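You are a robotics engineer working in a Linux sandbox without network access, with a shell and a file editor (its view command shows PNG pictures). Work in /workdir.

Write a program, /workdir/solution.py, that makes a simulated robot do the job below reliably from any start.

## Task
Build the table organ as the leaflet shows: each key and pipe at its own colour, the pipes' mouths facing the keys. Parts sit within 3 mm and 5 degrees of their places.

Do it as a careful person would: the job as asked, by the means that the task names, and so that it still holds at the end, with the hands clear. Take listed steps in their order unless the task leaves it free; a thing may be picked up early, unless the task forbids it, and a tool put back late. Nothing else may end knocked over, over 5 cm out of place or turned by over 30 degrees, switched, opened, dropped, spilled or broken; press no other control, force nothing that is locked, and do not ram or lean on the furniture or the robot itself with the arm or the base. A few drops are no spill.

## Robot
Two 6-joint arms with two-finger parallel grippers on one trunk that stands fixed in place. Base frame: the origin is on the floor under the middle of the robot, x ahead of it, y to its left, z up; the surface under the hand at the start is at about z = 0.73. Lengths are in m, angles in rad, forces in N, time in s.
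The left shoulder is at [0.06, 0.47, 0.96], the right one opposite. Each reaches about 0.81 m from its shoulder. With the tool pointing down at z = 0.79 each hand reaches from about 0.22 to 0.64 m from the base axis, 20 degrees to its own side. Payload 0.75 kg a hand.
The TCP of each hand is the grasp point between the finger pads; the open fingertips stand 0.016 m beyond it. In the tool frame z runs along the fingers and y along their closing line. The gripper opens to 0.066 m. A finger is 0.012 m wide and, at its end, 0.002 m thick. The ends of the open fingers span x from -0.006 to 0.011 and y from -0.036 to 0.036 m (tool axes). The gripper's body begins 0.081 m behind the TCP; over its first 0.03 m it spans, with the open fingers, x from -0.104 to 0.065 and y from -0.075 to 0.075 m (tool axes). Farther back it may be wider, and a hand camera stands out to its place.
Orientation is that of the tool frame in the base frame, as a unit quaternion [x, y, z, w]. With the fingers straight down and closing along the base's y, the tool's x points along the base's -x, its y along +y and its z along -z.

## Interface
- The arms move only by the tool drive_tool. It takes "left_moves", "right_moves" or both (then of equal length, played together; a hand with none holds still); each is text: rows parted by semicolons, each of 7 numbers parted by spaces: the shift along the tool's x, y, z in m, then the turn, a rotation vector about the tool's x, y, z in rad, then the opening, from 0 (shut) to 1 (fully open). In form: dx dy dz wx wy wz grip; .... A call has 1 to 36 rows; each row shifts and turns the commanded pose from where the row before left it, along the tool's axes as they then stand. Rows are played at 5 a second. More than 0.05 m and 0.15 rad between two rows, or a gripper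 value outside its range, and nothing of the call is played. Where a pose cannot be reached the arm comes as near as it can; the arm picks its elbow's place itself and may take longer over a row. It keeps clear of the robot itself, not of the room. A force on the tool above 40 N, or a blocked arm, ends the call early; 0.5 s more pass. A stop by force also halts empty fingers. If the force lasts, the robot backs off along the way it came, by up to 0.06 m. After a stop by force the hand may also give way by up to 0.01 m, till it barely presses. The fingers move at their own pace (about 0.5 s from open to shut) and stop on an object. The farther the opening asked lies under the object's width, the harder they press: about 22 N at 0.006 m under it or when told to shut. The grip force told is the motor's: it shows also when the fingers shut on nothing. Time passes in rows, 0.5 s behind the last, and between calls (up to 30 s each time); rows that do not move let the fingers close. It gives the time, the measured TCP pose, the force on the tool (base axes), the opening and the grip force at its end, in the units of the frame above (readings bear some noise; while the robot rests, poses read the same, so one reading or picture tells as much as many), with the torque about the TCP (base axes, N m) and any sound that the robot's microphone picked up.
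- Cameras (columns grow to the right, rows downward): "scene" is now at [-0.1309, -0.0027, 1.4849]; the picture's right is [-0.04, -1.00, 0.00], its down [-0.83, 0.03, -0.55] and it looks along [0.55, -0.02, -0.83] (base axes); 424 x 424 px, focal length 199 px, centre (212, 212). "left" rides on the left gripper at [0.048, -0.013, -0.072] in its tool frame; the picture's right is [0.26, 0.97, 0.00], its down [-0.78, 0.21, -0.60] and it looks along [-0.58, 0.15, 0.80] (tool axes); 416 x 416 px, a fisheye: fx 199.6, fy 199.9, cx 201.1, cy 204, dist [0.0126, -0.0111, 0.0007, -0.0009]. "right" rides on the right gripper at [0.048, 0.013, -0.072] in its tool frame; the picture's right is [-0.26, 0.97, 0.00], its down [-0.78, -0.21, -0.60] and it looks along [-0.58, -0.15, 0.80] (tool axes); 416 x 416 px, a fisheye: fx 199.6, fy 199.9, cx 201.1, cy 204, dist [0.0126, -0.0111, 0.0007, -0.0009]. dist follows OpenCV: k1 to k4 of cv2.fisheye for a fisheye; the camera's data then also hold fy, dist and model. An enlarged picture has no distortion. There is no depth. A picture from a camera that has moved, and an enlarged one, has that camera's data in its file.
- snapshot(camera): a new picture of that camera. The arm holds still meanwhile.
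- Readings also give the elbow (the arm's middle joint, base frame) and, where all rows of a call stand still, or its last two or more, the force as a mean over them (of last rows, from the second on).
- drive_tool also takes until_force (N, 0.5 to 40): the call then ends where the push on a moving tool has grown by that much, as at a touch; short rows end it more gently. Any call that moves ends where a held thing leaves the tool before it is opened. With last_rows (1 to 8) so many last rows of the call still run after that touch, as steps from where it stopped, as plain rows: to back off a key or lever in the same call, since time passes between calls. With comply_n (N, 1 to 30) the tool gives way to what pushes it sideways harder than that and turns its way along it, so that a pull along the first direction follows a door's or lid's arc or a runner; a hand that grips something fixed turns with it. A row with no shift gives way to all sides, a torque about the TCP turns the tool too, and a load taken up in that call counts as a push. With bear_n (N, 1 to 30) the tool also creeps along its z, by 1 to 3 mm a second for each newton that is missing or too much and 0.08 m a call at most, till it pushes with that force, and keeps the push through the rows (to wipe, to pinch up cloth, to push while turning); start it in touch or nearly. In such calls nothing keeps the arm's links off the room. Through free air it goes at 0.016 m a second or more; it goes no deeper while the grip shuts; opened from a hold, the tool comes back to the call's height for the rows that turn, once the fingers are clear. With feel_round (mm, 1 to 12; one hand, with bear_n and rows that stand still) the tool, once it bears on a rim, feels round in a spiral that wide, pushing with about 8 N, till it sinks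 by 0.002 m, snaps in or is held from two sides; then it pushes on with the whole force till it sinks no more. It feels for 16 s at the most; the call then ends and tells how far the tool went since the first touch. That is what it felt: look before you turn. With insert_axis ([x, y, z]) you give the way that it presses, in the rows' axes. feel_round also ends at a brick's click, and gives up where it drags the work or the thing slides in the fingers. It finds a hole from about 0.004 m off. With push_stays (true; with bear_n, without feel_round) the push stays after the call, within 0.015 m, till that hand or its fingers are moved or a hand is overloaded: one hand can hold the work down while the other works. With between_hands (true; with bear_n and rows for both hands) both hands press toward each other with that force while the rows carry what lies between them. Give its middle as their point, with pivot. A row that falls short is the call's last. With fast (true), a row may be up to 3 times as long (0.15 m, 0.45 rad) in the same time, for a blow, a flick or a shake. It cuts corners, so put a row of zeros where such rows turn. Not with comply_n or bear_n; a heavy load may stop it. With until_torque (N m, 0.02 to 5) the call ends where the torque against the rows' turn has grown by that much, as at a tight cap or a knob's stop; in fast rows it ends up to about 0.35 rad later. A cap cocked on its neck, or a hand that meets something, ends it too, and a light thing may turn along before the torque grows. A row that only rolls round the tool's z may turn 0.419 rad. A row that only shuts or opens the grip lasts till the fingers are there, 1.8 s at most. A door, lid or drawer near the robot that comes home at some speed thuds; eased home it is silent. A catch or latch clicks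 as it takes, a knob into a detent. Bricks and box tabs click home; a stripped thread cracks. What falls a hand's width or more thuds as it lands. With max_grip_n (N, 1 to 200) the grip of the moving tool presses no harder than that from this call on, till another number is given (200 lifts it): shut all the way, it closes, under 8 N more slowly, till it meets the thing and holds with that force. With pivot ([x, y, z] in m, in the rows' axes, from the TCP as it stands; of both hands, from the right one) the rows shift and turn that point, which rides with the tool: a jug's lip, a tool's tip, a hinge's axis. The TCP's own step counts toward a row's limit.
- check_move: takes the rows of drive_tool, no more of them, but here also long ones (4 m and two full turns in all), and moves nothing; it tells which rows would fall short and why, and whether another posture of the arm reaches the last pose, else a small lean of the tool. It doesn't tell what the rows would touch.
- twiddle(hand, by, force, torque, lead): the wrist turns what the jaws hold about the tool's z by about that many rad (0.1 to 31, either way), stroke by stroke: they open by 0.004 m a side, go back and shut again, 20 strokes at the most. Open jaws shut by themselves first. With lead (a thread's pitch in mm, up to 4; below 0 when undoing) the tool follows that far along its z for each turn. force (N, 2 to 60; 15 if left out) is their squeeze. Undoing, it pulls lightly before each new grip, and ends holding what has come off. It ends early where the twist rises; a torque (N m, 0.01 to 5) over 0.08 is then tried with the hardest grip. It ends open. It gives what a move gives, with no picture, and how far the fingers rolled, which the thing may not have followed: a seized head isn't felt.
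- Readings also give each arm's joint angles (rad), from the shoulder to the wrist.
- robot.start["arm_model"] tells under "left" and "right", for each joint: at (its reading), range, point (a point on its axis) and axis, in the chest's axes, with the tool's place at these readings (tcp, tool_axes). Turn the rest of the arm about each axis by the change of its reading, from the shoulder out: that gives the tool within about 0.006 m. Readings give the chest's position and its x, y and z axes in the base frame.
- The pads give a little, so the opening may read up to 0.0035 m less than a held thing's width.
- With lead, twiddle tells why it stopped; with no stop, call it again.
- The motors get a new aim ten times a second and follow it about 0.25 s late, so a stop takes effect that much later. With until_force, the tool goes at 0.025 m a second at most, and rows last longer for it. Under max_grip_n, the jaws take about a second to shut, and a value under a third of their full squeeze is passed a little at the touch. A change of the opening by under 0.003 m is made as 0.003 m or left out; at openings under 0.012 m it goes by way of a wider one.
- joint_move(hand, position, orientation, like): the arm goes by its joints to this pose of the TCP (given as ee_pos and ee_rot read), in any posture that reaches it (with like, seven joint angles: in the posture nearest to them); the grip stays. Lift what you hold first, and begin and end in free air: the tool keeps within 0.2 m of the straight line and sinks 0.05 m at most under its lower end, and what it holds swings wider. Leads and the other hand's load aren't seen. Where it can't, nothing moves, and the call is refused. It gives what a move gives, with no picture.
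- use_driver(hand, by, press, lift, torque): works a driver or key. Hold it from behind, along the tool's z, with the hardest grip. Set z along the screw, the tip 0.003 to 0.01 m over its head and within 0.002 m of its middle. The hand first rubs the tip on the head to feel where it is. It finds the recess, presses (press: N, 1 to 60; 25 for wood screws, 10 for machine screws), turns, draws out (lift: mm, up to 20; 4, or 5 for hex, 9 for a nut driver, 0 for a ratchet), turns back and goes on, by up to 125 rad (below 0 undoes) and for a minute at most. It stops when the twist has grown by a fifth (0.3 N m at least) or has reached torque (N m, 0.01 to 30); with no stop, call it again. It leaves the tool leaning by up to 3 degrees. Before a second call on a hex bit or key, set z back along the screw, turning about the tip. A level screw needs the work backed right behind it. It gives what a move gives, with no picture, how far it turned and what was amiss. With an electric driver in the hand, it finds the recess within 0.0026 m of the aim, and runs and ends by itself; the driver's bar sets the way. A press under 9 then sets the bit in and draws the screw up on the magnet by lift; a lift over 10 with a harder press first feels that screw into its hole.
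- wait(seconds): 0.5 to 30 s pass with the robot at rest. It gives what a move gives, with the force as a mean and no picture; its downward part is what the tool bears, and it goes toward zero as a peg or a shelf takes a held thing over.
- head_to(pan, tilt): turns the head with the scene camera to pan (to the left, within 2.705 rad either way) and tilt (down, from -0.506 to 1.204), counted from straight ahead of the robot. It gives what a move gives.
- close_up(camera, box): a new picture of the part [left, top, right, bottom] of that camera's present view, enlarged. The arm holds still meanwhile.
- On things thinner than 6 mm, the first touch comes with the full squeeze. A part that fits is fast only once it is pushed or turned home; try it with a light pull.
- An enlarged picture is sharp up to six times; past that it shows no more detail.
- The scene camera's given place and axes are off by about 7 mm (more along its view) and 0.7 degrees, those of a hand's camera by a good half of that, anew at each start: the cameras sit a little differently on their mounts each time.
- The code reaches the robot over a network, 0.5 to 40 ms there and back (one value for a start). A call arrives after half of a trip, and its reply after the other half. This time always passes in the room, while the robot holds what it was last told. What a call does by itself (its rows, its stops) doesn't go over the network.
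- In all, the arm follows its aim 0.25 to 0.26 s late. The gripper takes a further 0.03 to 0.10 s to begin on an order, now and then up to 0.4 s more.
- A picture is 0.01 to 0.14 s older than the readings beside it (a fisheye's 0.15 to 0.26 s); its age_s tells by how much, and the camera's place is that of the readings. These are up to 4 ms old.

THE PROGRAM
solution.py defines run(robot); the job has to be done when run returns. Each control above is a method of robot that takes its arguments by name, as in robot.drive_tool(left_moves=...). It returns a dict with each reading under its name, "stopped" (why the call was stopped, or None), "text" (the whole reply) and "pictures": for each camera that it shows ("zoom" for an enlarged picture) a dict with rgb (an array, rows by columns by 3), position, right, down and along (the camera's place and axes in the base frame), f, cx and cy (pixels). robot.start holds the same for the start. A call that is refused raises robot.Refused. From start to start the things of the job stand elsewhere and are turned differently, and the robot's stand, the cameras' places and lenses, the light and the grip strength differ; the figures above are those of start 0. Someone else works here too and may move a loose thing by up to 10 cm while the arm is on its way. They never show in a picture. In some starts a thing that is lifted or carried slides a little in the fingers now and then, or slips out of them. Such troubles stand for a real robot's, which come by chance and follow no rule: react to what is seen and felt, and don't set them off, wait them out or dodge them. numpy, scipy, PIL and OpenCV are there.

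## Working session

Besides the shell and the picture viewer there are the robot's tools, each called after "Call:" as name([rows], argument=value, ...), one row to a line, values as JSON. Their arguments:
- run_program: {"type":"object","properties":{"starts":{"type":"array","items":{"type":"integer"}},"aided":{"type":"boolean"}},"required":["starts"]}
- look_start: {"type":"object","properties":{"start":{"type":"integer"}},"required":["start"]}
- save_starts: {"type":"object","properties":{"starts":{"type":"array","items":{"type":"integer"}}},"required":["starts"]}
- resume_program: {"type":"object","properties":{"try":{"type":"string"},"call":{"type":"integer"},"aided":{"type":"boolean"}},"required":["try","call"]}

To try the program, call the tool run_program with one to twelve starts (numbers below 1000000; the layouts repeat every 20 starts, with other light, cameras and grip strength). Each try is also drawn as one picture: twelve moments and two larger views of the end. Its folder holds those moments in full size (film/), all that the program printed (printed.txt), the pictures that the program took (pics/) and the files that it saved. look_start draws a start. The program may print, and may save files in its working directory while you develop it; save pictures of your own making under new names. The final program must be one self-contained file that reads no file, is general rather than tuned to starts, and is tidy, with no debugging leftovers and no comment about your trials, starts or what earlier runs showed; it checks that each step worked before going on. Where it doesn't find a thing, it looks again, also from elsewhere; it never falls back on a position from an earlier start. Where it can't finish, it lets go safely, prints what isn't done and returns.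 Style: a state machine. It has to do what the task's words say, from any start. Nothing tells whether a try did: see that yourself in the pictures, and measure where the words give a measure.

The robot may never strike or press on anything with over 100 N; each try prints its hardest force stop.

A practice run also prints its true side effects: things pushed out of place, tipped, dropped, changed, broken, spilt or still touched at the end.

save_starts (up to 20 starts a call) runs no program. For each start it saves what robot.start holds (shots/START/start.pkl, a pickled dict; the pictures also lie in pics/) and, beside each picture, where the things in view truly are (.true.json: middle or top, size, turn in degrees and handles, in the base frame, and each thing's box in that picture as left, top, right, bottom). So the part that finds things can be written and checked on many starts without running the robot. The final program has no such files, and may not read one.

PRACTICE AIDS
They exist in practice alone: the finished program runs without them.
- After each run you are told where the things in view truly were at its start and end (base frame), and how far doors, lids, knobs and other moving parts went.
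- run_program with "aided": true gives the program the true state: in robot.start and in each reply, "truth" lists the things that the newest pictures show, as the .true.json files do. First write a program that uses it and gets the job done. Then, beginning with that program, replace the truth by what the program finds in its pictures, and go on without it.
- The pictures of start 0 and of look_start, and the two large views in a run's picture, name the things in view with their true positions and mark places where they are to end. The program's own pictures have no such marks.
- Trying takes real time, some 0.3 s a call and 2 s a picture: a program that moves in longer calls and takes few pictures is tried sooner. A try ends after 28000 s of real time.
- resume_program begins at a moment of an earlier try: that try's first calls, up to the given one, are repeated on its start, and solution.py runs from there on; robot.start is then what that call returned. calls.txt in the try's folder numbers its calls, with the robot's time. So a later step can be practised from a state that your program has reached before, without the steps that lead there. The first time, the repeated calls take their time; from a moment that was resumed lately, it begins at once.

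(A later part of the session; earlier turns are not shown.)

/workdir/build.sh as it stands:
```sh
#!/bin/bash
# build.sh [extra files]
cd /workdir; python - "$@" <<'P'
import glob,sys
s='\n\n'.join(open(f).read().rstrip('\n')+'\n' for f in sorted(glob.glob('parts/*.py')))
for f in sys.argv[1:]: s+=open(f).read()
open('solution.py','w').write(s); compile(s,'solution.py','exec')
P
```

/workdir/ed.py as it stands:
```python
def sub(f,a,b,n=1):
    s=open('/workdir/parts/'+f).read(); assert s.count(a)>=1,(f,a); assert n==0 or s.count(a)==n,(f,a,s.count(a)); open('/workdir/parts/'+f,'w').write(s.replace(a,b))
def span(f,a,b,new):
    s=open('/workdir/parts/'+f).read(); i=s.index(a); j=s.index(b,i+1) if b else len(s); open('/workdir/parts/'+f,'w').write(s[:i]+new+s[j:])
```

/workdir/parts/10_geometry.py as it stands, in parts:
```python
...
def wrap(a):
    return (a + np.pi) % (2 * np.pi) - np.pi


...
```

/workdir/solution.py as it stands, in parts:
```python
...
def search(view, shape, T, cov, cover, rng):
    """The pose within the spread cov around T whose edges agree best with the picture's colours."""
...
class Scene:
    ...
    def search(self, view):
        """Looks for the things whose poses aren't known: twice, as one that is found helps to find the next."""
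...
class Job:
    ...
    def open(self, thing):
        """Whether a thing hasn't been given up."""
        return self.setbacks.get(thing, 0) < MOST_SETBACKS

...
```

```bash
cd /workdir && sed -n 1,520p solution.py
```

```text
"""Builds the table organ in the leaflet's order: keys, key rail, pipe rack, tall pipes, short pipes.

The head camera finds the parts. The hand cameras measure each part against the fingers and against
the chest, so that the soft arms are steered by what is seen. The job runs as a state machine.
"""
from copy import copy
from functools import cache
from itertools import permutations, product

import cv2
import numpy as np
from scipy.optimize import least_squares
from scipy.spatial.transform import Rotation
from scipy.stats import siegelslopes


# ---------------------------------------------------------------- poses

MM = 0.001
DEG = np.pi / 180
X, Y, Z = np.eye(3)


def Rx(a):
    c, s = np.cos(a), np.sin(a)
    return np.array([[1, 0, 0], [0, c, -s], [0, s, c]])


def Ry(a):
    c, s = np.cos(a), np.sin(a)
    return np.array([[c, 0, s], [0, 1, 0], [-s, 0, c]])


def Rz(a):
    c, s = np.cos(a), np.sin(a)
    return np.array([[c, -s, 0], [s, c, 0], [0, 0, 1]])


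def pose(R=np.eye(3), p=(0, 0, 0)):
    T = np.eye(4)
    T[:3, :3], T[:3, 3] = R, p
    return T


def shift(x=0.0, y=0.0, z=0.0):
    return pose(p=(x, y, z))


def raised(T, height):
    return shift(z=height) @ T


def inv(T):
    return pose(T[:3, :3].T, -T[:3, :3].T @ T[:3, 3])


def apply(T, points):
    return np.asarray(points) @ T[:3, :3].T + T[:3, 3]


def skew(v):
    return np.array([[0, -v[2], v[1]], [v[2], 0, -v[0]], [-v[1], v[0], 0]])


def from_twist(xi):
    """The pose for a shift xi[:3] and a rotation vector xi[3:]."""
    return pose(cv2.Rodrigues(np.asarray(xi[3:], float))[0], xi[:3])


def to_twist(T):
    return np.r_[T[:3, 3], Rotation.from_matrix(T[:3, :3]).as_rotvec()]


def adjoint(T):
    """Maps a small twist in T's own frame to the frame that T is given in."""
    A = np.zeros((6, 6))
    A[:3, :3] = A[3:, 3:] = T[:3, :3]
    A[:3, 3:] = skew(T[:3, 3]) @ T[:3, :3]
    return A


def spread(lengths, angles):
    """A pose covariance from standard deviations in mm and degrees."""
    return np.diag(np.r_[np.broadcast_to(lengths, 3) * MM, np.broadcast_to(angles, 3) * DEG] ** 2)


def carried(cov, T):
    """A pose covariance, expressed in the frame T instead of its own."""
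    A = adjoint(inv(T))
    return A @ cov @ A.T


def widened(info, cov):
    """What is left of some information about a pose when noise with the spread cov is added."""
    return np.linalg.solve(np.eye(6) + info @ cov, info)


def yaw_of(T):
    return np.arctan2(T[1, 0], T[0, 0])


def tilt_of(T):
    return np.arccos(np.clip(T[2, 2], -1, 1))


def wrap(a):
    return (a + np.pi) % (2 * np.pi) - np.pi


def flat(x, y, z, yaw):
    return pose(Rz(yaw), (x, y, z))


def levelled(T, z):
    return flat(T[0, 3], T[1, 3], z, yaw_of(T))


def between(A, B, t):
    return A @ from_twist(t * to_twist(inv(A) @ B))


def apart(A, B):
    """Distance and angle between two poses."""
    xi = to_twist(inv(A) @ B)
    return np.linalg.norm(xi[:3]), np.linalg.norm(xi[3:])


class Boxes:
    """A set of oriented boxes: poses of their middles and half sizes."""

    def __init__(self, poses=(), halves=()):
        self.T = np.array(poses, float).reshape(-1, 4, 4)
        self.half = np.array(halves, float).reshape(-1, 3)

    @staticmethod
    def of(*corners):
        lo, hi = np.array(corners, float).transpose(1, 0, 2)
        return Boxes([pose(p=c) for c in (lo + hi) / 2], np.abs(hi - lo) / 2)

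    def __add__(self, other):
        return Boxes(np.concatenate([self.T, other.T]), np.concatenate([self.half, other.half]))

    def moved(self, T):
        return Boxes(T @ self.T, self.half)

    def grown(self, margin):
        return Boxes(self.T, self.half + margin)

    def local(self, points):
        return (points[None] - self.T[:, None, :3, 3]) @ self.T[:, :3, :3]

    def only(self, keep):
        return Boxes(self.T[keep], self.half[keep])

    def distances(self, point):
        return np.linalg.norm(np.maximum(np.abs(self.local(point[None])[:, 0]) - self.half, 0), axis=1)

    def clearance(self, points, limit=0.05):
        """The least distance from the points to the boxes (negative inside), up to limit."""
        lo, hi = points.min(0), points.max(0)
        reach = np.einsum("nij,nj->ni", np.abs(self.T[:, :3, :3]), self.half) + limit
        close = self.only(((self.T[:, :3, 3] + reach > lo) & (self.T[:, :3, 3] - reach < hi)).all(1))
        if not len(close.T):
            return limit
        d = np.abs(close.local(points)) - close.half[:, None]
        deepest = d.max(2).min()
        if deepest <= 0 or deepest > limit:
            return min(deepest, limit)
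        return min(limit, np.sqrt((np.maximum(d, 0) ** 2).sum(2).min()))

    def hide(self, points):
        """Which points the boxes hide from the origin."""
        if not len(self.T):
            return np.zeros(len(points), bool)
        eye = self.local(np.zeros((1, 3)))
        ray = self.local(points) - eye
        ray[np.abs(ray) < 1e-9] = 1e-9
        a, b = (-self.half[:, None] - eye) / ray, (self.half[:, None] - eye) / ray
        enter, leave = np.minimum(a, b).max(2), np.maximum(a, b).min(2)
        return ((enter < leave) & (enter < 1) & (leave > 0)).any(0)

    def surface(self, step):
        """Points on the boxes' faces."""
        out = []
        for T, half in zip(self.T, self.half):
            ticks = [np.linspace(-1, 1, int(np.ceil(2 * h / step)) + 1) for h in half]
            grid = np.stack(np.meshgrid(*ticks), -1).reshape(-1, 3)
            out.append(apply(T, grid[np.abs(grid).max(1) > 0.999] * half))
        return np.vstack(out)


# ---------------------------------------------------------------- the robot's build

TABLE = 0.73
SIDES = {"left": -1.0, "right": 1.0}
JOINTS = [0, 1, 3, 4, 5, 6]
LOWEST = np.array([-1.2, -1.3, 0.52, -2.85, -1.65, -2.85])
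HIGHEST = np.array([2.2, 1.14, 2.7, 2.85, 2.0, 2.85])
RESERVE = np.array([0.2, 0.055, 0.2, 0.1, 0.13, 0.1])
UPPER_ARM, FOREARM, HAND = np.array([0.06, 0, 0.3]), 0.3, 0.2
DOWN = np.diag([-1.0, 1.0, -1.0])
FULL_OPENING = 66 * MM
FINGERTIP = np.array([3.8, 0, 16]) * MM
CAMERA_MOUNTS = {
    "left": pose(Rotation.from_rotvec([-0.5437, -0.4184, 1.2642]).as_matrix(), np.array([48.3, -12.8, -72.5]) * MM),
    "right": pose(Rotation.from_rotvec([-0.4476, -0.5823, 1.7596]).as_matrix(), np.array([48.3, 12.8, -72.5]) * MM),
}
HAND_BODY = Boxes.of(*MM * np.array([
    [(-21, -75, -107), (21, 75, -81)], [(21, -32, -108), (65, 32, -81)], [(42, -22, -81), (58, 22, -73)],
    [(-50, -38, -145), (25, 38, -107)], [(-122, -25, -145), (-50, 25, -99)], [(-28, -38, -232), (28, 38, -145)]]))
HAND_POINTS = HAND_BODY.surface(0.024)
LIMB_RADIUS = 0.042


def shoulder_of(side):
    return np.array([0.06, -0.47 * SIDES[side], 0.96])


def chain(side, q):
    """The elbow, the wrist and the tool's pose at the joint angles q."""
    s = SIDES[side]
    base = Rz(s * q[0])
    forearm = base @ Ry(q[1] + q[2])
    elbow = shoulder_of(side) + base @ Ry(q[1]) @ UPPER_ARM
    wrist = elbow + FOREARM * forearm[:, 2]
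    R = forearm @ Rz(s * q[3]) @ Ry(q[4]) @ Rz(s * q[5])
    return elbow, wrist, pose(R, wrist + HAND * R[:, 2])


def tool_at(side, q):
    return chain(side, q)[2]


def outreach(q):
    """How far the wrist is ahead of the first joint's axis. On that axis, a pose doesn't tell the joint's angle."""
    return (Ry(q[1]) @ UPPER_ARM)[0] + FOREARM * np.sin(q[1] + q[2])


def postures(side, T):
    """Joint angles for the tool pose T with the elbow up, for both ways to turn the wrist."""
    s, upper = SIDES[side], np.linalg.norm(UPPER_ARM)
    w = T[:3, 3] - HAND * T[:3, 2] - shoulder_of(side)
    span = np.sqrt(w @ w)
    if not 0.05 < span < upper + FOREARM:
        return []
    heading, slope = np.arctan2(w[1], w[0]), np.arccos(w[2] / span)
    lift = slope - np.arccos((upper ** 2 + span ** 2 - FOREARM ** 2) / (2 * upper * span))
    lift -= np.arctan2(UPPER_ARM[0], UPPER_ARM[2])
    reach = slope + np.arccos((FOREARM ** 2 + span ** 2 - upper ** 2) / (2 * FOREARM * span))
    M = (Rz(heading) @ Ry(reach)).T @ T[:3, :3]
    bend = np.arccos(min(max(M[2, 2], -1), 1))
    return [np.array([s * heading, lift, reach - lift, s * np.arctan2(g * M[1, 2], g * M[0, 2]), g * bend,
                      s * np.arctan2(g * M[2, 1], -g * M[2, 0])]) for g in (1, -1)]


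def finger_section(depth):
    """A finger's extent in x and, from its tip's inner face, in y, at a depth behind the tip (mm)."""
    return max(-1.5 - 0.38 * depth, -30), 9 + 0.22 * depth + 9 * (depth > 50), 0.09 * depth, min(2.8 + 0.41 * depth, 27)


FINGER_DEPTHS = np.array([0, 4, 8, 13, 18, 24, 31, 40, 50, 60, 72, 84, 97])


def finger_points(opening):
    """Points on the surface of both fingers, in the tool frame."""
    return np.vstack([(FINGER_SURFACE + Y * opening / 2) * (1, side, 1) for side in (-1, 1)])


def finger_track(opening, length):
    """The fingers' points, and those that their tips pass on the way in."""
    points = finger_points(opening)
    tips = points[points[:, 2] > 0.011]
    return np.vstack([points] + [tips - Z * back for back in np.linspace(0, length, 6)[1:]])


def finger_boxes(opening):
    ends = FINGER_SLICES + Y * opening / 2
    return Boxes.of(*ends, *ends * (1, -1, 1))


def finger_model():
    points, slices = [], []
    for near, far in zip(FINGER_DEPTHS, FINGER_DEPTHS[1:]):
        x0, x1, y0, y1 = finger_section(near)
        points += [(x, y, 16 - near) for x in (x0, (x0 + x1) / 2, x1) for y in (y0, y1)]
        x0, x1, y0, y1 = finger_section((near + far) / 2)
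        slices.append([(x0, y0, 16 - far), (x1, y1, 16 - near)])
    return np.array(points) * MM, np.array(slices) * MM


FINGER_SURFACE, FINGER_SLICES = finger_model()


# ---------------------------------------------------------------- the parts

PIXEL_ORIGIN = 0.5
FISHEYE_RIM = 1.02
LENS_ROOM = 0.014
HAND_SHADOW = ((0.06, 0.115), (0.85, 0.0))
EDGE_STEP = 1.0 * MM
EDGE_NOISE = 0.5
EDGE_RUN = 45

# Colour in percent of the table's white; its range in the two colour ratios, in shade and in glare.
VIVID = (0.13, 0.18, 0.55, 0.25)
PAINTS = {
    "red": ((85, 29, 27), VIVID), "orange": ((103, 57, 24), VIVID), "yellow": ((99, 86, 26), VIVID),
    "green": ((38, 74, 34), VIVID), "teal": ((22, 66, 68), (0.2, 0.16, 0.55, 0.25)),
    "blue": ((26, 43, 83), VIVID), "purple": ((55, 34, 75), VIVID), "pink": ((100, 62, 80), VIVID),
    "ivory": ((108, 106, 102), (0.07, 0.1, 0.55, 0.25)),
    "teak": ((66, 42, 30), (0.14, 0.18, 0.45, 0.3)),
    "pine": ((90, 76, 51), (0.08, 0.12, 0.5, 0.3)),
    "oak": ((68, 53, 37), (0.07, 0.1, 0.35, 0.2)),
    "grey": ((85, 85, 85), (0.06, 0.1, 0.4, 0.12)),
    "black": ((22, 22, 23), (0.2, 0.18, 1.0, 0.5)),
    "hole": ((24, 13, 7), (0.5, 0.6, 1.5, 0.6)),
    "dark": ((22, 21, 20), (1.5, 1.5, 1.5, 0.6)),
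    "bore": ((48, 39, 23), (0.15, 0.25, 0.9, 0.35)),
}
PAINT = {name: i for i, name in enumerate(PAINTS)}
BLACK = PAINT["black"]
COLOURS = list(PAINTS)[:8]


class Shape:
    """A part's solid boxes and its edges, each with the two faces that meet in it. Built in mm."""

    def __init__(self):
        self.rows, self.boxes = [], Boxes()

    def edge(self, a, b, faces, smooth=False):
        """faces: for each side its normal, its direction away from the edge, and its paint."""
        a, b = np.array(a) * MM, np.array(b) * MM
        length = np.linalg.norm(b - a)
        for rank, s in enumerate(np.arange(1.2 * MM, length - 1.1 * MM, EDGE_STEP)):
            self.rows.append((a + (b - a) * s / length, (b - a) / length, rank, faces, smooth))

    def solid(self, lo, hi):
        self.boxes += Boxes.of((np.array(lo) * MM, np.array(hi) * MM))

    def block(self, lo, hi, paint, omit=(), **face_paints):
        """A box with its edges; omit names faces (as "+z") whose edges don't show."""
        self.solid(lo, hi)
        ends = np.array([lo, hi], float)
        for k in range(3):
            i, j = (k + 1) % 3, (k + 2) % 3
            for si, sj in ((0, 0), (0, 1), (1, 0), (1, 1)):
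                names = ["-+"[si] + "xyz"[i], "-+"[sj] + "xyz"[j]]
                if set(names) & set(omit):
                    continue
                a, b = ends.copy()
                a[i] = b[i] = ends[si, i]
                a[j] = b[j] = ends[sj, j]
                ni, nj = np.eye(3)[i] * (2 * si - 1), np.eye(3)[j] * (2 * sj - 1)
                paints = [face_paints.get(FACE_NAMES[n], paint) for n in names]
                self.edge(a, b, ((ni, -nj, paints[0]), (nj, -ni, paints[1])))

    def seam(self, a, b, normal, toward, paint, other):
        """The border between two paints on one face; paint lies toward the given direction."""
        self.edge(a, b, ((normal, toward, paint), (normal, -toward, other)))

    def patch(self, centre, u, v, paint, ground):
        """A rectangle with the half sides u and v on a face whose normal is u x v."""
        centre, u, v = np.array([centre, u, v], float)
        normal = np.cross(u, v) / np.linalg.norm(np.cross(u, v))
        for out, side in ((u, v), (-u, v), (v, u), (-v, u)):
            self.seam(centre + out - side, centre + out + side, normal, -out / np.linalg.norm(out), paint, ground)

    def ring(self, centre, diameter, paint, ground, through=False):
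        """A round hole in an upper face. What shows through an open one is unknown."""
        count = max(12, int(np.pi * diameter * MM / EDGE_STEP))
        for rank in range(count):
            out = Rz(2 * np.pi * rank / count) @ X
            inside = (-Z, -out, paint) if through else (Z, -out, paint)
            point = (np.array(centre) + out * diameter / 2) * MM
            self.rows.append((point, np.cross(Z, out), rank, ((Z, out, ground), inside), False))

    def rod(self, diameter, bottom, top, paint):
        """A round rod along z, which shows only by its outline."""
        for a in np.arange(12) * 30 * DEG:
            out, n1, n2 = (Rz(a + d) @ X for d in (0, -15 * DEG, 15 * DEG))
            faces = ((n1, np.cross(n1, Z), paint), (n2, np.cross(Z, n2), paint))
            self.edge(out * diameter / 2 + bottom * Z, out * diameter / 2 + top * Z, faces, smooth=True)

    def done(self):
        self.points, self.tangents, self.ranks, self.smooth = (np.array([r[k] for r in self.rows]) for k in (0, 1, 2, 4))
        self.normals, self.inward = (np.array([[f[k] for f in r[3]] for r in self.rows]) for k in range(2))
        self.paints = np.array([[PAINT[f[2]] for f in r[3]] for r in self.rows])
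        return self

    def joined(self, other, T, edges):
        """This shape with the solids, and perhaps the edges, of another one at T."""
        both = copy(self)
        both.boxes = self.boxes + other.boxes.moved(T)
        if edges:
            added = {"points": apply(T, other.points), "ranks": other.ranks, "smooth": other.smooth, "paints": other.paints}
            added.update({name: getattr(other, name) @ T[:3, :3].T for name in ("tangents", "normals", "inward")})
            for name, values in added.items():
                setattr(both, name, np.concatenate([getattr(self, name), values]))
        return both


FACE_NAMES = {"-x": "left", "+x": "right", "-y": "front", "+y": "back", "-z": "under", "+z": "top"}
NOTE_X = (np.arange(8) - 3.5) * 36
SEMITONES = np.array([0, 2, 4, 5, 7, 9, 11, 12])
PIPE_HEIGHTS = 54 + 156 * 2 ** (-SEMITONES / 12)
PIPE_WIDTHS = 26 - 0.8 * np.arange(8)
CHEST_HEIGHT = 66
LIP_HEIGHT = 56 * MM
KEY_Y, RAIL_Y, RACK_Y, SLOT_X = -40, -8, 56, 158
STAND_HOLES = np.array(list(product((-87, -29, 29, 87), (-36.5, 36.5), (6,)))) * MM
ORGAN = np.array([(x, y, z) for x in (-175, 175) for y in (-85, 85) for z in (-CHEST_HEIGHT, 205)]) * MM


def chest_shape():
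    """The origin is the middle of the top; the keys lie toward -y and red toward -x."""
    s = Shape()
    s.block((-175, -85, -10), (175, 85, 0), "teak", omit=("-z",))
    s.block((-174.4, -84.5, -32), (174.4, 84.5, -10), "teak", omit=("-z", "+z"))
    s.block((-174.4, -84, -64), (174.4, 84, -54), "teak", omit=("+z",))
    s.solid((-170, -80, -54), (170, 80, -32))
    for x, colour in zip(NOTE_X, COLOURS):
        s.ring((x, RACK_Y, 0), 10.4, "hole", "teak")
        for side in (-1, 1):
            s.seam((x + 13.15 * side, -84.7, -31), (x + 13.15 * side, -84.7, -15), -Y, -side * X, colour, "teak")
    for x in (-SLOT_X, SLOT_X):
        for y in (RAIL_Y, RACK_Y):
            s.patch((x, y, 0), 6.4 * X, 16.4 * Y, "hole", "teak")
    return s.done()


def stand_shape():
    s = Shape()
    s.block((-115, -62, 0), (115, 62, 38), "oak")
    return s.done()


def key_shape(colour):
    """The origin is the middle of the underside; the ivory lies toward -y."""
    s = Shape()
    s.block((-10, -44, 0), (10, 44, 14), colour, omit=("+z",))
    s.block((-10, -44.8, 14), (10, -10, 16), "ivory", omit=("-z", "+y"), left=colour, right=colour, front=colour)
    s.seam((-10, -10, 16), (10, -10, 16), Z, -Y, "ivory", colour)
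    for side in (-1, 1):
        s.edge((10 * side, -10, 14), (10 * side, 44, 14), ((Z, -side * X, colour), (side * X, -Z, colour)))
    s.edge((-10, 44, 14), (10, 44, 14), ((Z, -Y, colour), (Y, -Z, colour)))
    for y in (2, 32):
        s.ring((0, y, 14), 5.7, "dark", colour)
    return s.done()


def bridge_shape(paint, legs, height, hole=0, rounding=0.0):
    """The rail or the rack: a bar along x on two feet. The origin lies midway between their soles."""
    s = Shape()
    s.block(np.array([-164, -16, legs]) + rounding, np.array([164, 16, height]) - rounding, paint)
    for x in (-SLOT_X, SLOT_X):
        s.block((x - 6, -16, 0.5), (x + 6, 16, legs), "teak", omit=("+z",))
    for x in NOTE_X if hole else ():
        s.ring((x, 0, height), hole, paint, paint, through=True)
    return s.done()


def pipe_shape(colour, width, height):
    """The origin is the tip of the foot; the mouth faces -y."""
    s, w = Shape(), width / 2
    s.block((-w, -w, 46), (w, w, height), "pine")
    s.block((-w + 0.3, -w - 3, 47), (w - 0.3, -w, 65), colour, omit=("+y",))
    s.patch((0, 0, height), (w - 3) * X, (w - 3) * Y, "bore", "pine")
    for z, toward in ((height - 18, Z), (height - 4, -Z)):
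        s.seam((-w, -w, z), (w, -w, z), -Y, toward, colour, "pine")
    s.rod(14.8, 18, 46, "teak")
    s.rod(10, 1.5, 10.5, "teak")
    s.solid((-3.4, -3.4, 0), (3.4, 3.4, 18))
    s.solid((-5, -5, 18), (5, 5, 46))
    return s.done()


def finger_outline(opening):
    """The fingers' straight edges that their own camera sees, in the tool frame."""
    s, facing = Shape(), np.array([0.6, 0, -0.8])
    for side in (-1, 1):
        tip, corner, root, outer, flank = (
            np.array([(8.75, 0, 16.2), (-0.95, 0, 16.2), (-24.13, 6.47, -48), (8.6, 2.85, 16.2), (14.94, 15.19, -14)])
            + Y * opening / MM / 2) * (1, side, 1)
        for a, b, inward in ((tip, corner, side * Y), (corner, root, side * Y), (outer, flank, -side * Y - Z)):
            s.edge(a, b, ((facing, inward, "black"), (-facing, inward, "black")))
    return s.done()


SURE = 0.3
LEANS = (-12, 12, -24, 24)


class Grasp:
    """A tool pose in a part's frame, the part's width between the fingers, and how awkward the hold is.

    A grasp that leans off the part's faces holds it askew, somewhere between itself and the grasp square.
    """

    def __init__(self, T, width, cost=0.0):
        self.T, self.width, self.cost, self.square = T, width, cost, self
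        self.body = apply(T, -0.1 * Z)

    @property
    def leans(self):
        return self.square is not self


def grasps_on(spots, axis, width, approach, tilts, leans=()):
    """Grasps that close along an axis, or lean off it, with the fingertips as deep as the spots (mm, with a cost)."""
    found = []
    for (spot, cost), tilt, closing in product(spots, tilts, (axis, -axis)):
        for lean in (0, *leans):
            turn = Rotation.from_rotvec(np.cross(axis, approach) * lean * DEG) * Rotation.from_rotvec(axis * tilt * DEG)
            y, z = turn.apply([closing, approach])
            R = np.column_stack([np.cross(y, z), y, z])
            corner = 5.2 * abs(np.sin(tilt * DEG)) + 0.3 * width * abs(np.sin(lean * DEG))
            T = pose(R, (spot - corner * approach) * MM - R @ FINGERTIP)
            found.append(Grasp(T, width * MM, cost + (tilt / 70) ** 2 + abs(lean) / 8))
            if lean:
```

```bash
cd /workdir && cat > lint.py <<'P'
import ast,collections,re
src=open('solution.py').read(); t=ast.parse(src)
loads=collections.Counter(); attrs=collections.Counter()
for n in ast.walk(t):
    if isinstance(n,ast.Name) and isinstance(n.ctx,ast.Load): loads[n.id]+=1
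    if isinstance(n,ast.Attribute) and isinstance(n.ctx,ast.Load): attrs[n.attr]+=1
top=[]
for n in t.body:
    if isinstance(n,(ast.FunctionDef,ast.ClassDef)): top.append(n.name)
    elif isinstance(n,ast.Assign):
        for x in n.targets:
            top+=[m.id for m in ast.walk(x) if isinstance(m,ast.Name)]
    elif isinstance(n,(ast.Import,ast.ImportFrom)): top+=[a.asname or a.name for a in n.names]
print('unused top',[x for x in top if not loads[x]])
print('dupes',[x for x,c in collections.Counter(top).items() if c>1])
for c in t.body:
    if isinstance(c,ast.ClassDef):
        for f in c.body:
            if isinstance(f,ast.FunctionDef) and not f.name.startswith('__') and not attrs[f.name]: print('unused method',c.name,f.name)
st={n.attr for n in ast.walk(t) if isinstance(n,ast.Attribute) and isinstance(n.ctx,ast.Store)}
print('attrs stored never read',[a for a in st if not attrs[a]])
import builtins
for f in ast.walk(t):
    if isinstance(f,ast.FunctionDef):
        l={n.id for n in ast.walk(f) if isinstance(n,ast.Name) and isinstance(n.ctx,ast.Load)}
        s={n.id for n in ast.walk(f) if isinstance(n,ast.Name) and isinstance(n.ctx,ast.Store)}|{a.arg for a in f.args.args}
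        u=[x for x in s-l if x not in('_','self')]
        if u: print('unused local',f.name,f.lineno,u)
allst={n.id for n in ast.walk(t) if isinstance(n,ast.Name) and isinstance(n.ctx,ast.Store)}|{n.arg for n in ast.walk(t) if isinstance(n,ast.arg)}|set(top)|{n.name for n in ast.walk(t) if isinstance(n,(ast.FunctionDef,ast.ExceptHandler))}
print('undefined',[x for x in loads if x not in allst and not hasattr(builtins,x)])
print('max line',max(map(len,src.splitlines())))
for i,l in enumerate(src.splitlines(),1):
    if re.search(r'\b(trial|start \d|run \d|earlier run|debug|TODO|XXX|layout|practice)',l,re.I): print(i,l)
P
python lint.py; grep -n "#" solution.py | grep -v "# -----"
```

```text
unused top ['wrap', 'run']
dupes []
attrs stored never read []
undefined []
max line 142
946         trials = best[rng.integers(len(best), size=count)] + scale * rng.standard_normal((count, 6))
947         trials[:len(best)] = best
948         xi = trials @ root.T
954         best = trials[np.argsort(0.002 * (trials ** 2).sum(1) - score)[:12]]
2582         todo = [part for part in parts if part.seat is None and self.open(part) and (upheld or part.kind != "pipe")]
2583         self.part, step = (todo[0], todo[0].step) if todo else (None, parts[-1].step + 1)
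2587         pipes = [part for part in todo if part.step == step and part.kind == "pipe"]
304:# Colour in percent of the table's white; its range in the two colour ratios, in shade and in glare.
```

```bash
cd /workdir && sed -n 2480,2709p solution.py
```

```text
MOST_STATES = 1000
CHEST_TOP = Boxes.of(((-0.16, -0.06, 0), (0.16, 0.06, 0.04)))


class Job:
    """The state machine. Each state does one step and returns the next state, or None at the end."""

    def __init__(self, robot):
        self.robot, self.worker = robot, Worker(robot)
        self.scene, self.planner = self.worker.scene, self.worker.planner
        self.part = self.placer = None
        self.lane, self.sought, self.inspected, self.pulls, self.patience = Boxes(), set(), 0, 0, 0
        self.setbacks = {part: 0 for part in self.scene.parts + [None]}

    @property
    def arm(self):
        """The arm that holds a part, or None."""
        return next((arm for arm in self.scene.arms if arm.part), None)

    def run(self):
        state = self.begin
        for _ in range(MOST_STATES):
            try:
                state = state()
            except (Trouble, self.robot.Refused, ValueError) as trouble:
                self.count(trouble)
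                state = self.regain if isinstance(trouble, Astray) else self.recover
            if state is None or self.setbacks[None] >= MOST_SETBACKS:
                break
        self.leave()

    def count(self, trouble):
        """Books a setback on the part at hand, or on the whole job once that part has been given up."""
        print(f"Setback: {trouble}.")
        if self.setbacks[self.part] > MOST_SETBACKS:
            self.part = None
        self.setbacks[self.part] += 1
        self.worker.shun()

    def open(self, thing):
        """Whether a thing hasn't been given up."""
        return self.setbacks.get(thing, 0) < MOST_SETBACKS

    def begin(self):
        self.scene.aim_head()
        return self.survey

    def survey(self):
        """Finds everything with the head's camera, the hands out of its way."""
        scene = self.scene
        for arm in scene.arms:
            self.worker.park(arm)
        view = scene.overview()
        scene.mark_deck(view)
        scene.check(view)
        scene.search(view)
        if scene.chest.T is None:
            self.worker.look_around()
        if scene.chest.T is None:
            raise Trouble("the chest isn't to be seen")
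        scene.mark_clutter(view)
        if not scene.calibrated:
            return self.calibrate
        if self.arm:
            return self.carry
        return self.look_around if any(thing is self.part or thing not in self.sought for thing in scene.missing()) else self.arrange

    def calibrate(self):
        self.worker.calibrate()
        self.scene.mark_table(self.scene.overview())
        for thing in self.scene.loose()[1:]:
            thing.T = None
        return self.survey

    def look_around(self):
        self.sought = set(self.scene.missing())
        self.worker.look_around()
        return self.arrange

    def arrange(self):
        """Pulls the chest nearer if a place on it is out of reach, after laying aside what is in its way."""
        chest, self.lane = self.scene.chest, Boxes()
        slots_free = not any(part.kind == "bridge" for part in self.scene.riders(chest))
        pull = slots_free and self.pulls < MOST_PULLS and self.planner.pull()
        if not pull or self.setbacks[None] > MOST_SETBACKS / 2:
            return self.choose
        self.part = None
        self.lane = sum((chest.shape.boxes.moved(between(pull[0].T, pull[1].T, t)) for t in (0.3, 0.6, 1.0)), Boxes())
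        for blocker in self.planner.lying_in(self.lane):
            return self.clear_away(blocker)
        self.pulls += 1
        self.worker.pull_chest(*pull)
        return self.survey

    def clear_away(self, blocker):
        self.worker.pick(self.planner.aside_hold(blocker, self.lane), blocker)
        return self.lay_aside

    def choose(self):
        """Takes up the next part in the leaflet's order. Each finished step of the leaflet is inspected first."""
        parts, self.worker.trying = self.scene.parts, None
        upheld = all(part.seat is not None or self.open(part) for part in parts if part.name == "pipe rack")
        todo = [part for part in parts if part.seat is None and self.open(part) and (upheld or part.kind != "pipe")]
        self.part, step = (todo[0], todo[0].step) if todo else (None, parts[-1].step + 1)
        if step > self.inspected:
            return self.inspect
        self.inspected = step
        pipes = [part for part in todo if part.step == step and part.kind == "pipe"]
        if pipes and all(pipe.T is not None for pipe in pipes):
            self.part = next((pipe for pipe in pipes if pipe.handled), None) or self.planner.first_pipe(pipes)
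        if self.part and self.part.T is None:
            self.part.not_at.clear()
            self.part.handled |= self.setbacks[self.part] > 1
            raise Trouble(f"the {self.part.name} isn't to be seen")
        return self.part and self.fetch

    def fetch(self):
        """Picks the part up, or what is in its way. A pipe that merely leans in its holes is set upright instead."""
        scene, part = self.scene, self.part
        self.patience = min(self.setbacks[part] + MOST_SETBACKS / 2, MOST_SETBACKS)
        known, view = len(scene.missing()), scene.overview()
        scene.check(view)
        if len(scene.missing()) > known:
            return self.survey
        for stray in self.planner.lying_in(CHEST_TOP.moved(scene.chest.T), part) if self.setbacks[part] < MOST_SETBACKS / 2 else ():
            if not leaning(stray, inv(scene.chest.T) @ stray.T) and self.planner.picks(stray):
                return self.clear_away(stray)
        self.worker.examine(part)
        leans = leaning(part, inv(scene.chest.T) @ part.T)
        if leans and self.setbacks[part] < MOST_SETBACKS - 2:
            for hold in self.planner.touches(part):
                self.placer = hold.arm
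                self.worker.straighten(hold, part)
                return self.verify
        picks = self.planner.picks(part)
        if not picks:
            self.lane = part.boxes().grown(0.04)
            for blocker in self.planner.lying_in(self.lane, part):
                if self.planner.picks(part, blocker) and self.planner.picks(blocker):
                    return self.clear_away(blocker)
            picks = self.planner.picks(part, slack=0.7)
        if not picks:
            if not leans:
                scene.rule_out(view, part)
            raise Trouble(f"no hand can reach the {part.name}")
        self.worker.pick(self.planner.first_hold(part, picks), part)
        return self.carry

    def carry(self):
        """Sets the held part in its place, or passes it to the hand that can. After many setbacks it is laid down, to be taken anew."""
        arm = self.arm
        if arm.part is not self.part or self.setbacks[self.part] >= self.patience or arm.planned.leans:
            return self.lay_aside
        plan = self.planner.next_holds(arm)
        if not plan:
            self.count(f"the {self.part.name} can't be taken to its place as it is held")
            return self.lay_aside
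        if len(plan) == 2:
            self.worker.hand_over(*plan)
            return self.carry
        self.placer = arm
        self.worker.place(plan[0])
        return self.verify

    def verify(self):
        """Checks that the part that was let go sits in its place."""
        scene, worker, part = self.scene, self.worker, self.part
        _, D = worker.find_on_chest(scene.hand_view(self.placer), part)
        if part.unsure or not in_place(part, D):
            worker.park(self.placer)
            D = worker.confirm(part, *worker.find_on_chest(scene.head_view(apply(scene.chest.T, ORGAN)), part))
        self.record(part, D)
        return self.choose

    def record(self, part, D):
        part.T = None if D is None else self.scene.chest.T @ D
        part.seat = D if in_place(part, D) else None
        if part.seat is None:
            raise Trouble(f"the {part.name} doesn't sit right")

    def recover(self):
        """After a setback: goes on with what is still in a hand, else looks at the table anew."""
        self.regain()
        return self.carry if self.arm and self.scene.chest.T is not None else self.survey

    def regain(self):
        """Takes the hands clear, and looks at the table anew."""
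        for arm in sorted(self.scene.arms, key=lambda a: a.part is not None):
            arm.settle()
            if arm.part and arm.width < EMPTY_GRIP:
                arm.part.lost_at = arm.T[:3, 3]
                arm.part.T = arm.part = None
            arm.unlock()
            self.worker.withdraw(arm)
        return self.survey

    def lay_aside(self):
        """Puts down a part that is in the way, is held askew or won't go into its place."""
        self.worker.set_down(self.arm, self.lane)
        return self.survey

    def inspect(self):
        """Looks the organ over with the hands clear. A part that has come out of its place is taken up again."""
        scene, worker = self.scene, self.worker
        for arm in scene.arms:
            worker.park(arm)
        view = scene.head_view(apply(scene.chest.T, ORGAN))
        seated = [part for part in scene.parts if part.seat is not None]
        free = [part for part in seated if self.open(part) and not any(other.locks(part) for other in seated)]
        for self.part, sighting in [(part, worker.find_on_chest(view, part)) for part in free if scene.in_sight(view, part)]:
            if not in_place(self.part, sighting[1]):
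                self.record(self.part, worker.confirm(self.part, *sighting))
        self.inspected += 1
        return self.choose

    def leave(self):
        """Frees the hands as gently as may be, takes them clear and tells what isn't done."""
        for arm in self.scene.arms:
            try:
                if arm.part:
                    self.worker.let_down(arm)
                self.worker.park(arm)
            except (Trouble, self.robot.Refused) as trouble:
                print(f"Setback: {trouble}.")
        undone = [part.name for part in self.scene.parts if part.seat is None]
        print("Not in place: " + ", ".join(undone) + "." if undone else "The organ is built.")


def run(robot):
    Job(robot).run()
```

```bash
cd /workdir && grep -ln "wrap(" dev/*.py mock.py *.py 2>/dev/null | head -20; cp -r parts tmp/parts_054; python - <<'P'
exec(open('ed.py').read())
sub('10_geometry.py','''def wrap(a):
    return (a + np.pi) % (2 * np.pi) - np.pi


''','')
P
grep -n "wrap" dev/*.py mock.py; ./build.sh && python lint.py | head -5; md5sum solution.py; cp solution.py tmp/final_A.py
```

```text
dev/debug.py
mock.py
e41.py
f4.py
mock.py
solution.py
dev/debug.py:30:def _wrap(cls,name,after):
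dev/debug.py:53:_wrap(Scene,'measure',_measured)
dev/debug.py:58:_wrap(Worker,'sight_over_chest',_sighted)
dev/debug.py:61:_wrap(Planner,'first_hold',lambda h,s,p,*a:print('[%d %.0fs] %s:'%(DBG['calls'],DBG['t'],p.name),_desc(h)))
dev/debug.py:62:_wrap(Planner,'next_holds',lambda hs,s,a:print('  next [%d]'%DBG['calls'],' | '.join(_desc(h) for h in hs)))
dev/debug.py:63:_wrap(Planner,'pull',lambda r,s:r and print('pull [%d]'%DBG['calls'],_desc(r[0]),(r[1].T-r[0].T)[:2,3]*1e3))
dev/debug.py:64:_wrap(Planner,'aside_hold',lambda h,s,p,k:print('aside [%d]'%DBG['calls'],p.name,_desc(h)))
dev/debug.py:65:_wrap(Worker,'set_down',lambda r,w,a,k:print('  set down [%d]'%DBG['calls'],a.T[:3,3]*1e3))
dev/debug.py:66:_wrap(Worker,'close_on',lambda r,w,h,p,*a:print('  closed [%d] w%.1f'%(DBG['calls'],h.arm.width*1e3),'off',(to_twist(inv(h.grasp.T)@r)/np.r_[[MM]*3,[DEG]*3]).round(1)))
dev/debug.py:67:_wrap(Worker,'calibrate',lambda r,w:print('calibrated [%d]'%DBG['calls'],[(a.offset*1e3).round(0) for a in w.scene.arms],[(to_twist(inv(CAMERA_MOUNTS[a.side])@a.mount)*1e3).round(1) for a in w.scene.arms],(to_twist(w.scene.head_error)*1e3).round(1),w.scene.chest.T[:2,3]*1e3,round(yaw_of(w.scene.chest.T)/DEG,1)))
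dev/debug.py:68:_wrap(Worker,'straighten',lambda r,w,h,p:print('  straightened [%d]'%DBG['calls'],p.name,_desc(h)))
dev/debug.py:80:_wrap(Worker,'find_on_chest',_found)
dev/debug.py:81:_wrap(Job,'survey',lambda r,j:print('survey [%d] missing'%DBG['calls'],[t.name for t in j.scene.missing()],'chest',j.scene.chest.T[:2,3]*1e3,'%.1f'%(yaw_of(j.scene.chest.T)/DEG)))
dev/debug.py:82:_wrap(Job,'look_around',lambda r,j:print('looked [%d] missing'%DBG['calls'],[t.name for t in j.scene.missing()]))
dev/debug.py:86:_wrap(Job,'__init__',_skip)
dev/debug.py:87:_wrap(Job,'count',lambda r,j,t:isinstance(t,(Trouble,str)) or traceback.print_exc(file=__import__('sys').stdout))
dev/debug.py:88:_wrap(Scene,'identify',lambda r,sc,v,t,*a,**k:np.allclose(r,np.eye(4)) or print('  TWIN',DBG['pic'],t.name,(to_twist(r)[3:]/DEG).round(0),t.support))
dev/debug.py:89:_wrap(Scene,'discover',lambda r,sc,v,t,f:t.handled and print('  found',DBG['pic'],t.name,(t.T[:3,3]*1e3).round(0),(Rotation.from_matrix(t.T[:3,:3]).as_euler('ZXY')/DEG).round(0),'%.2f'%f.share,t.support))
dev/debug.py:90:_wrap(Worker,'near_view',lambda v,w,p:print('  near',DBG['pic'],p.name,'facing %.2f'%p.front.facing(inv(v.T)@p.T,Boxes()).mean()))
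dev/debug.py:91:_wrap(Worker,'examine',lambda r,w,p:len(p.support)>1 and print('  examined',p.name,p.support))
mock.py:131:def _wrap(cls,name,after):
mock.py:137:_wrap(Planner,'first_hold',lambda h,s,p,*a:print('[%d] %s:'%(s.scene.robot.calls,p.name),_desc(h)))
mock.py:138:_wrap(Planner,'next_holds',lambda hs,s,a:(print('  next',' | '.join(_desc(h) for h in hs)),s.scene.robot.events.append('swap') if len(hs)==2 else 0))
mock.py:139:_wrap(Planner,'pull',lambda r,s:r and s.scene.robot.ev('pull %s'%((r[1].T-r[0].T)[:2,3]*1e3).round(0)))
mock.py:140:_wrap(Worker,'examine',lambda r,w,p:len(p.support)>1 and print('  examined',p.name,p.support.round(1)))
mock.py:141:_wrap(Worker,'set_down',lambda r,w,a,k:w.robot.ev('aside'))
mock.py:142:_wrap(Job,'count',lambda r,j,t:isinstance(t,(Trouble,str)) or traceback.print_exc(file=sys.stdout))
unused top ['run']
dupes []
attrs stored never read []
undefined []
max line 142
7e95daaaefa24ab7d75270b9a0f073d4  solution.py
```

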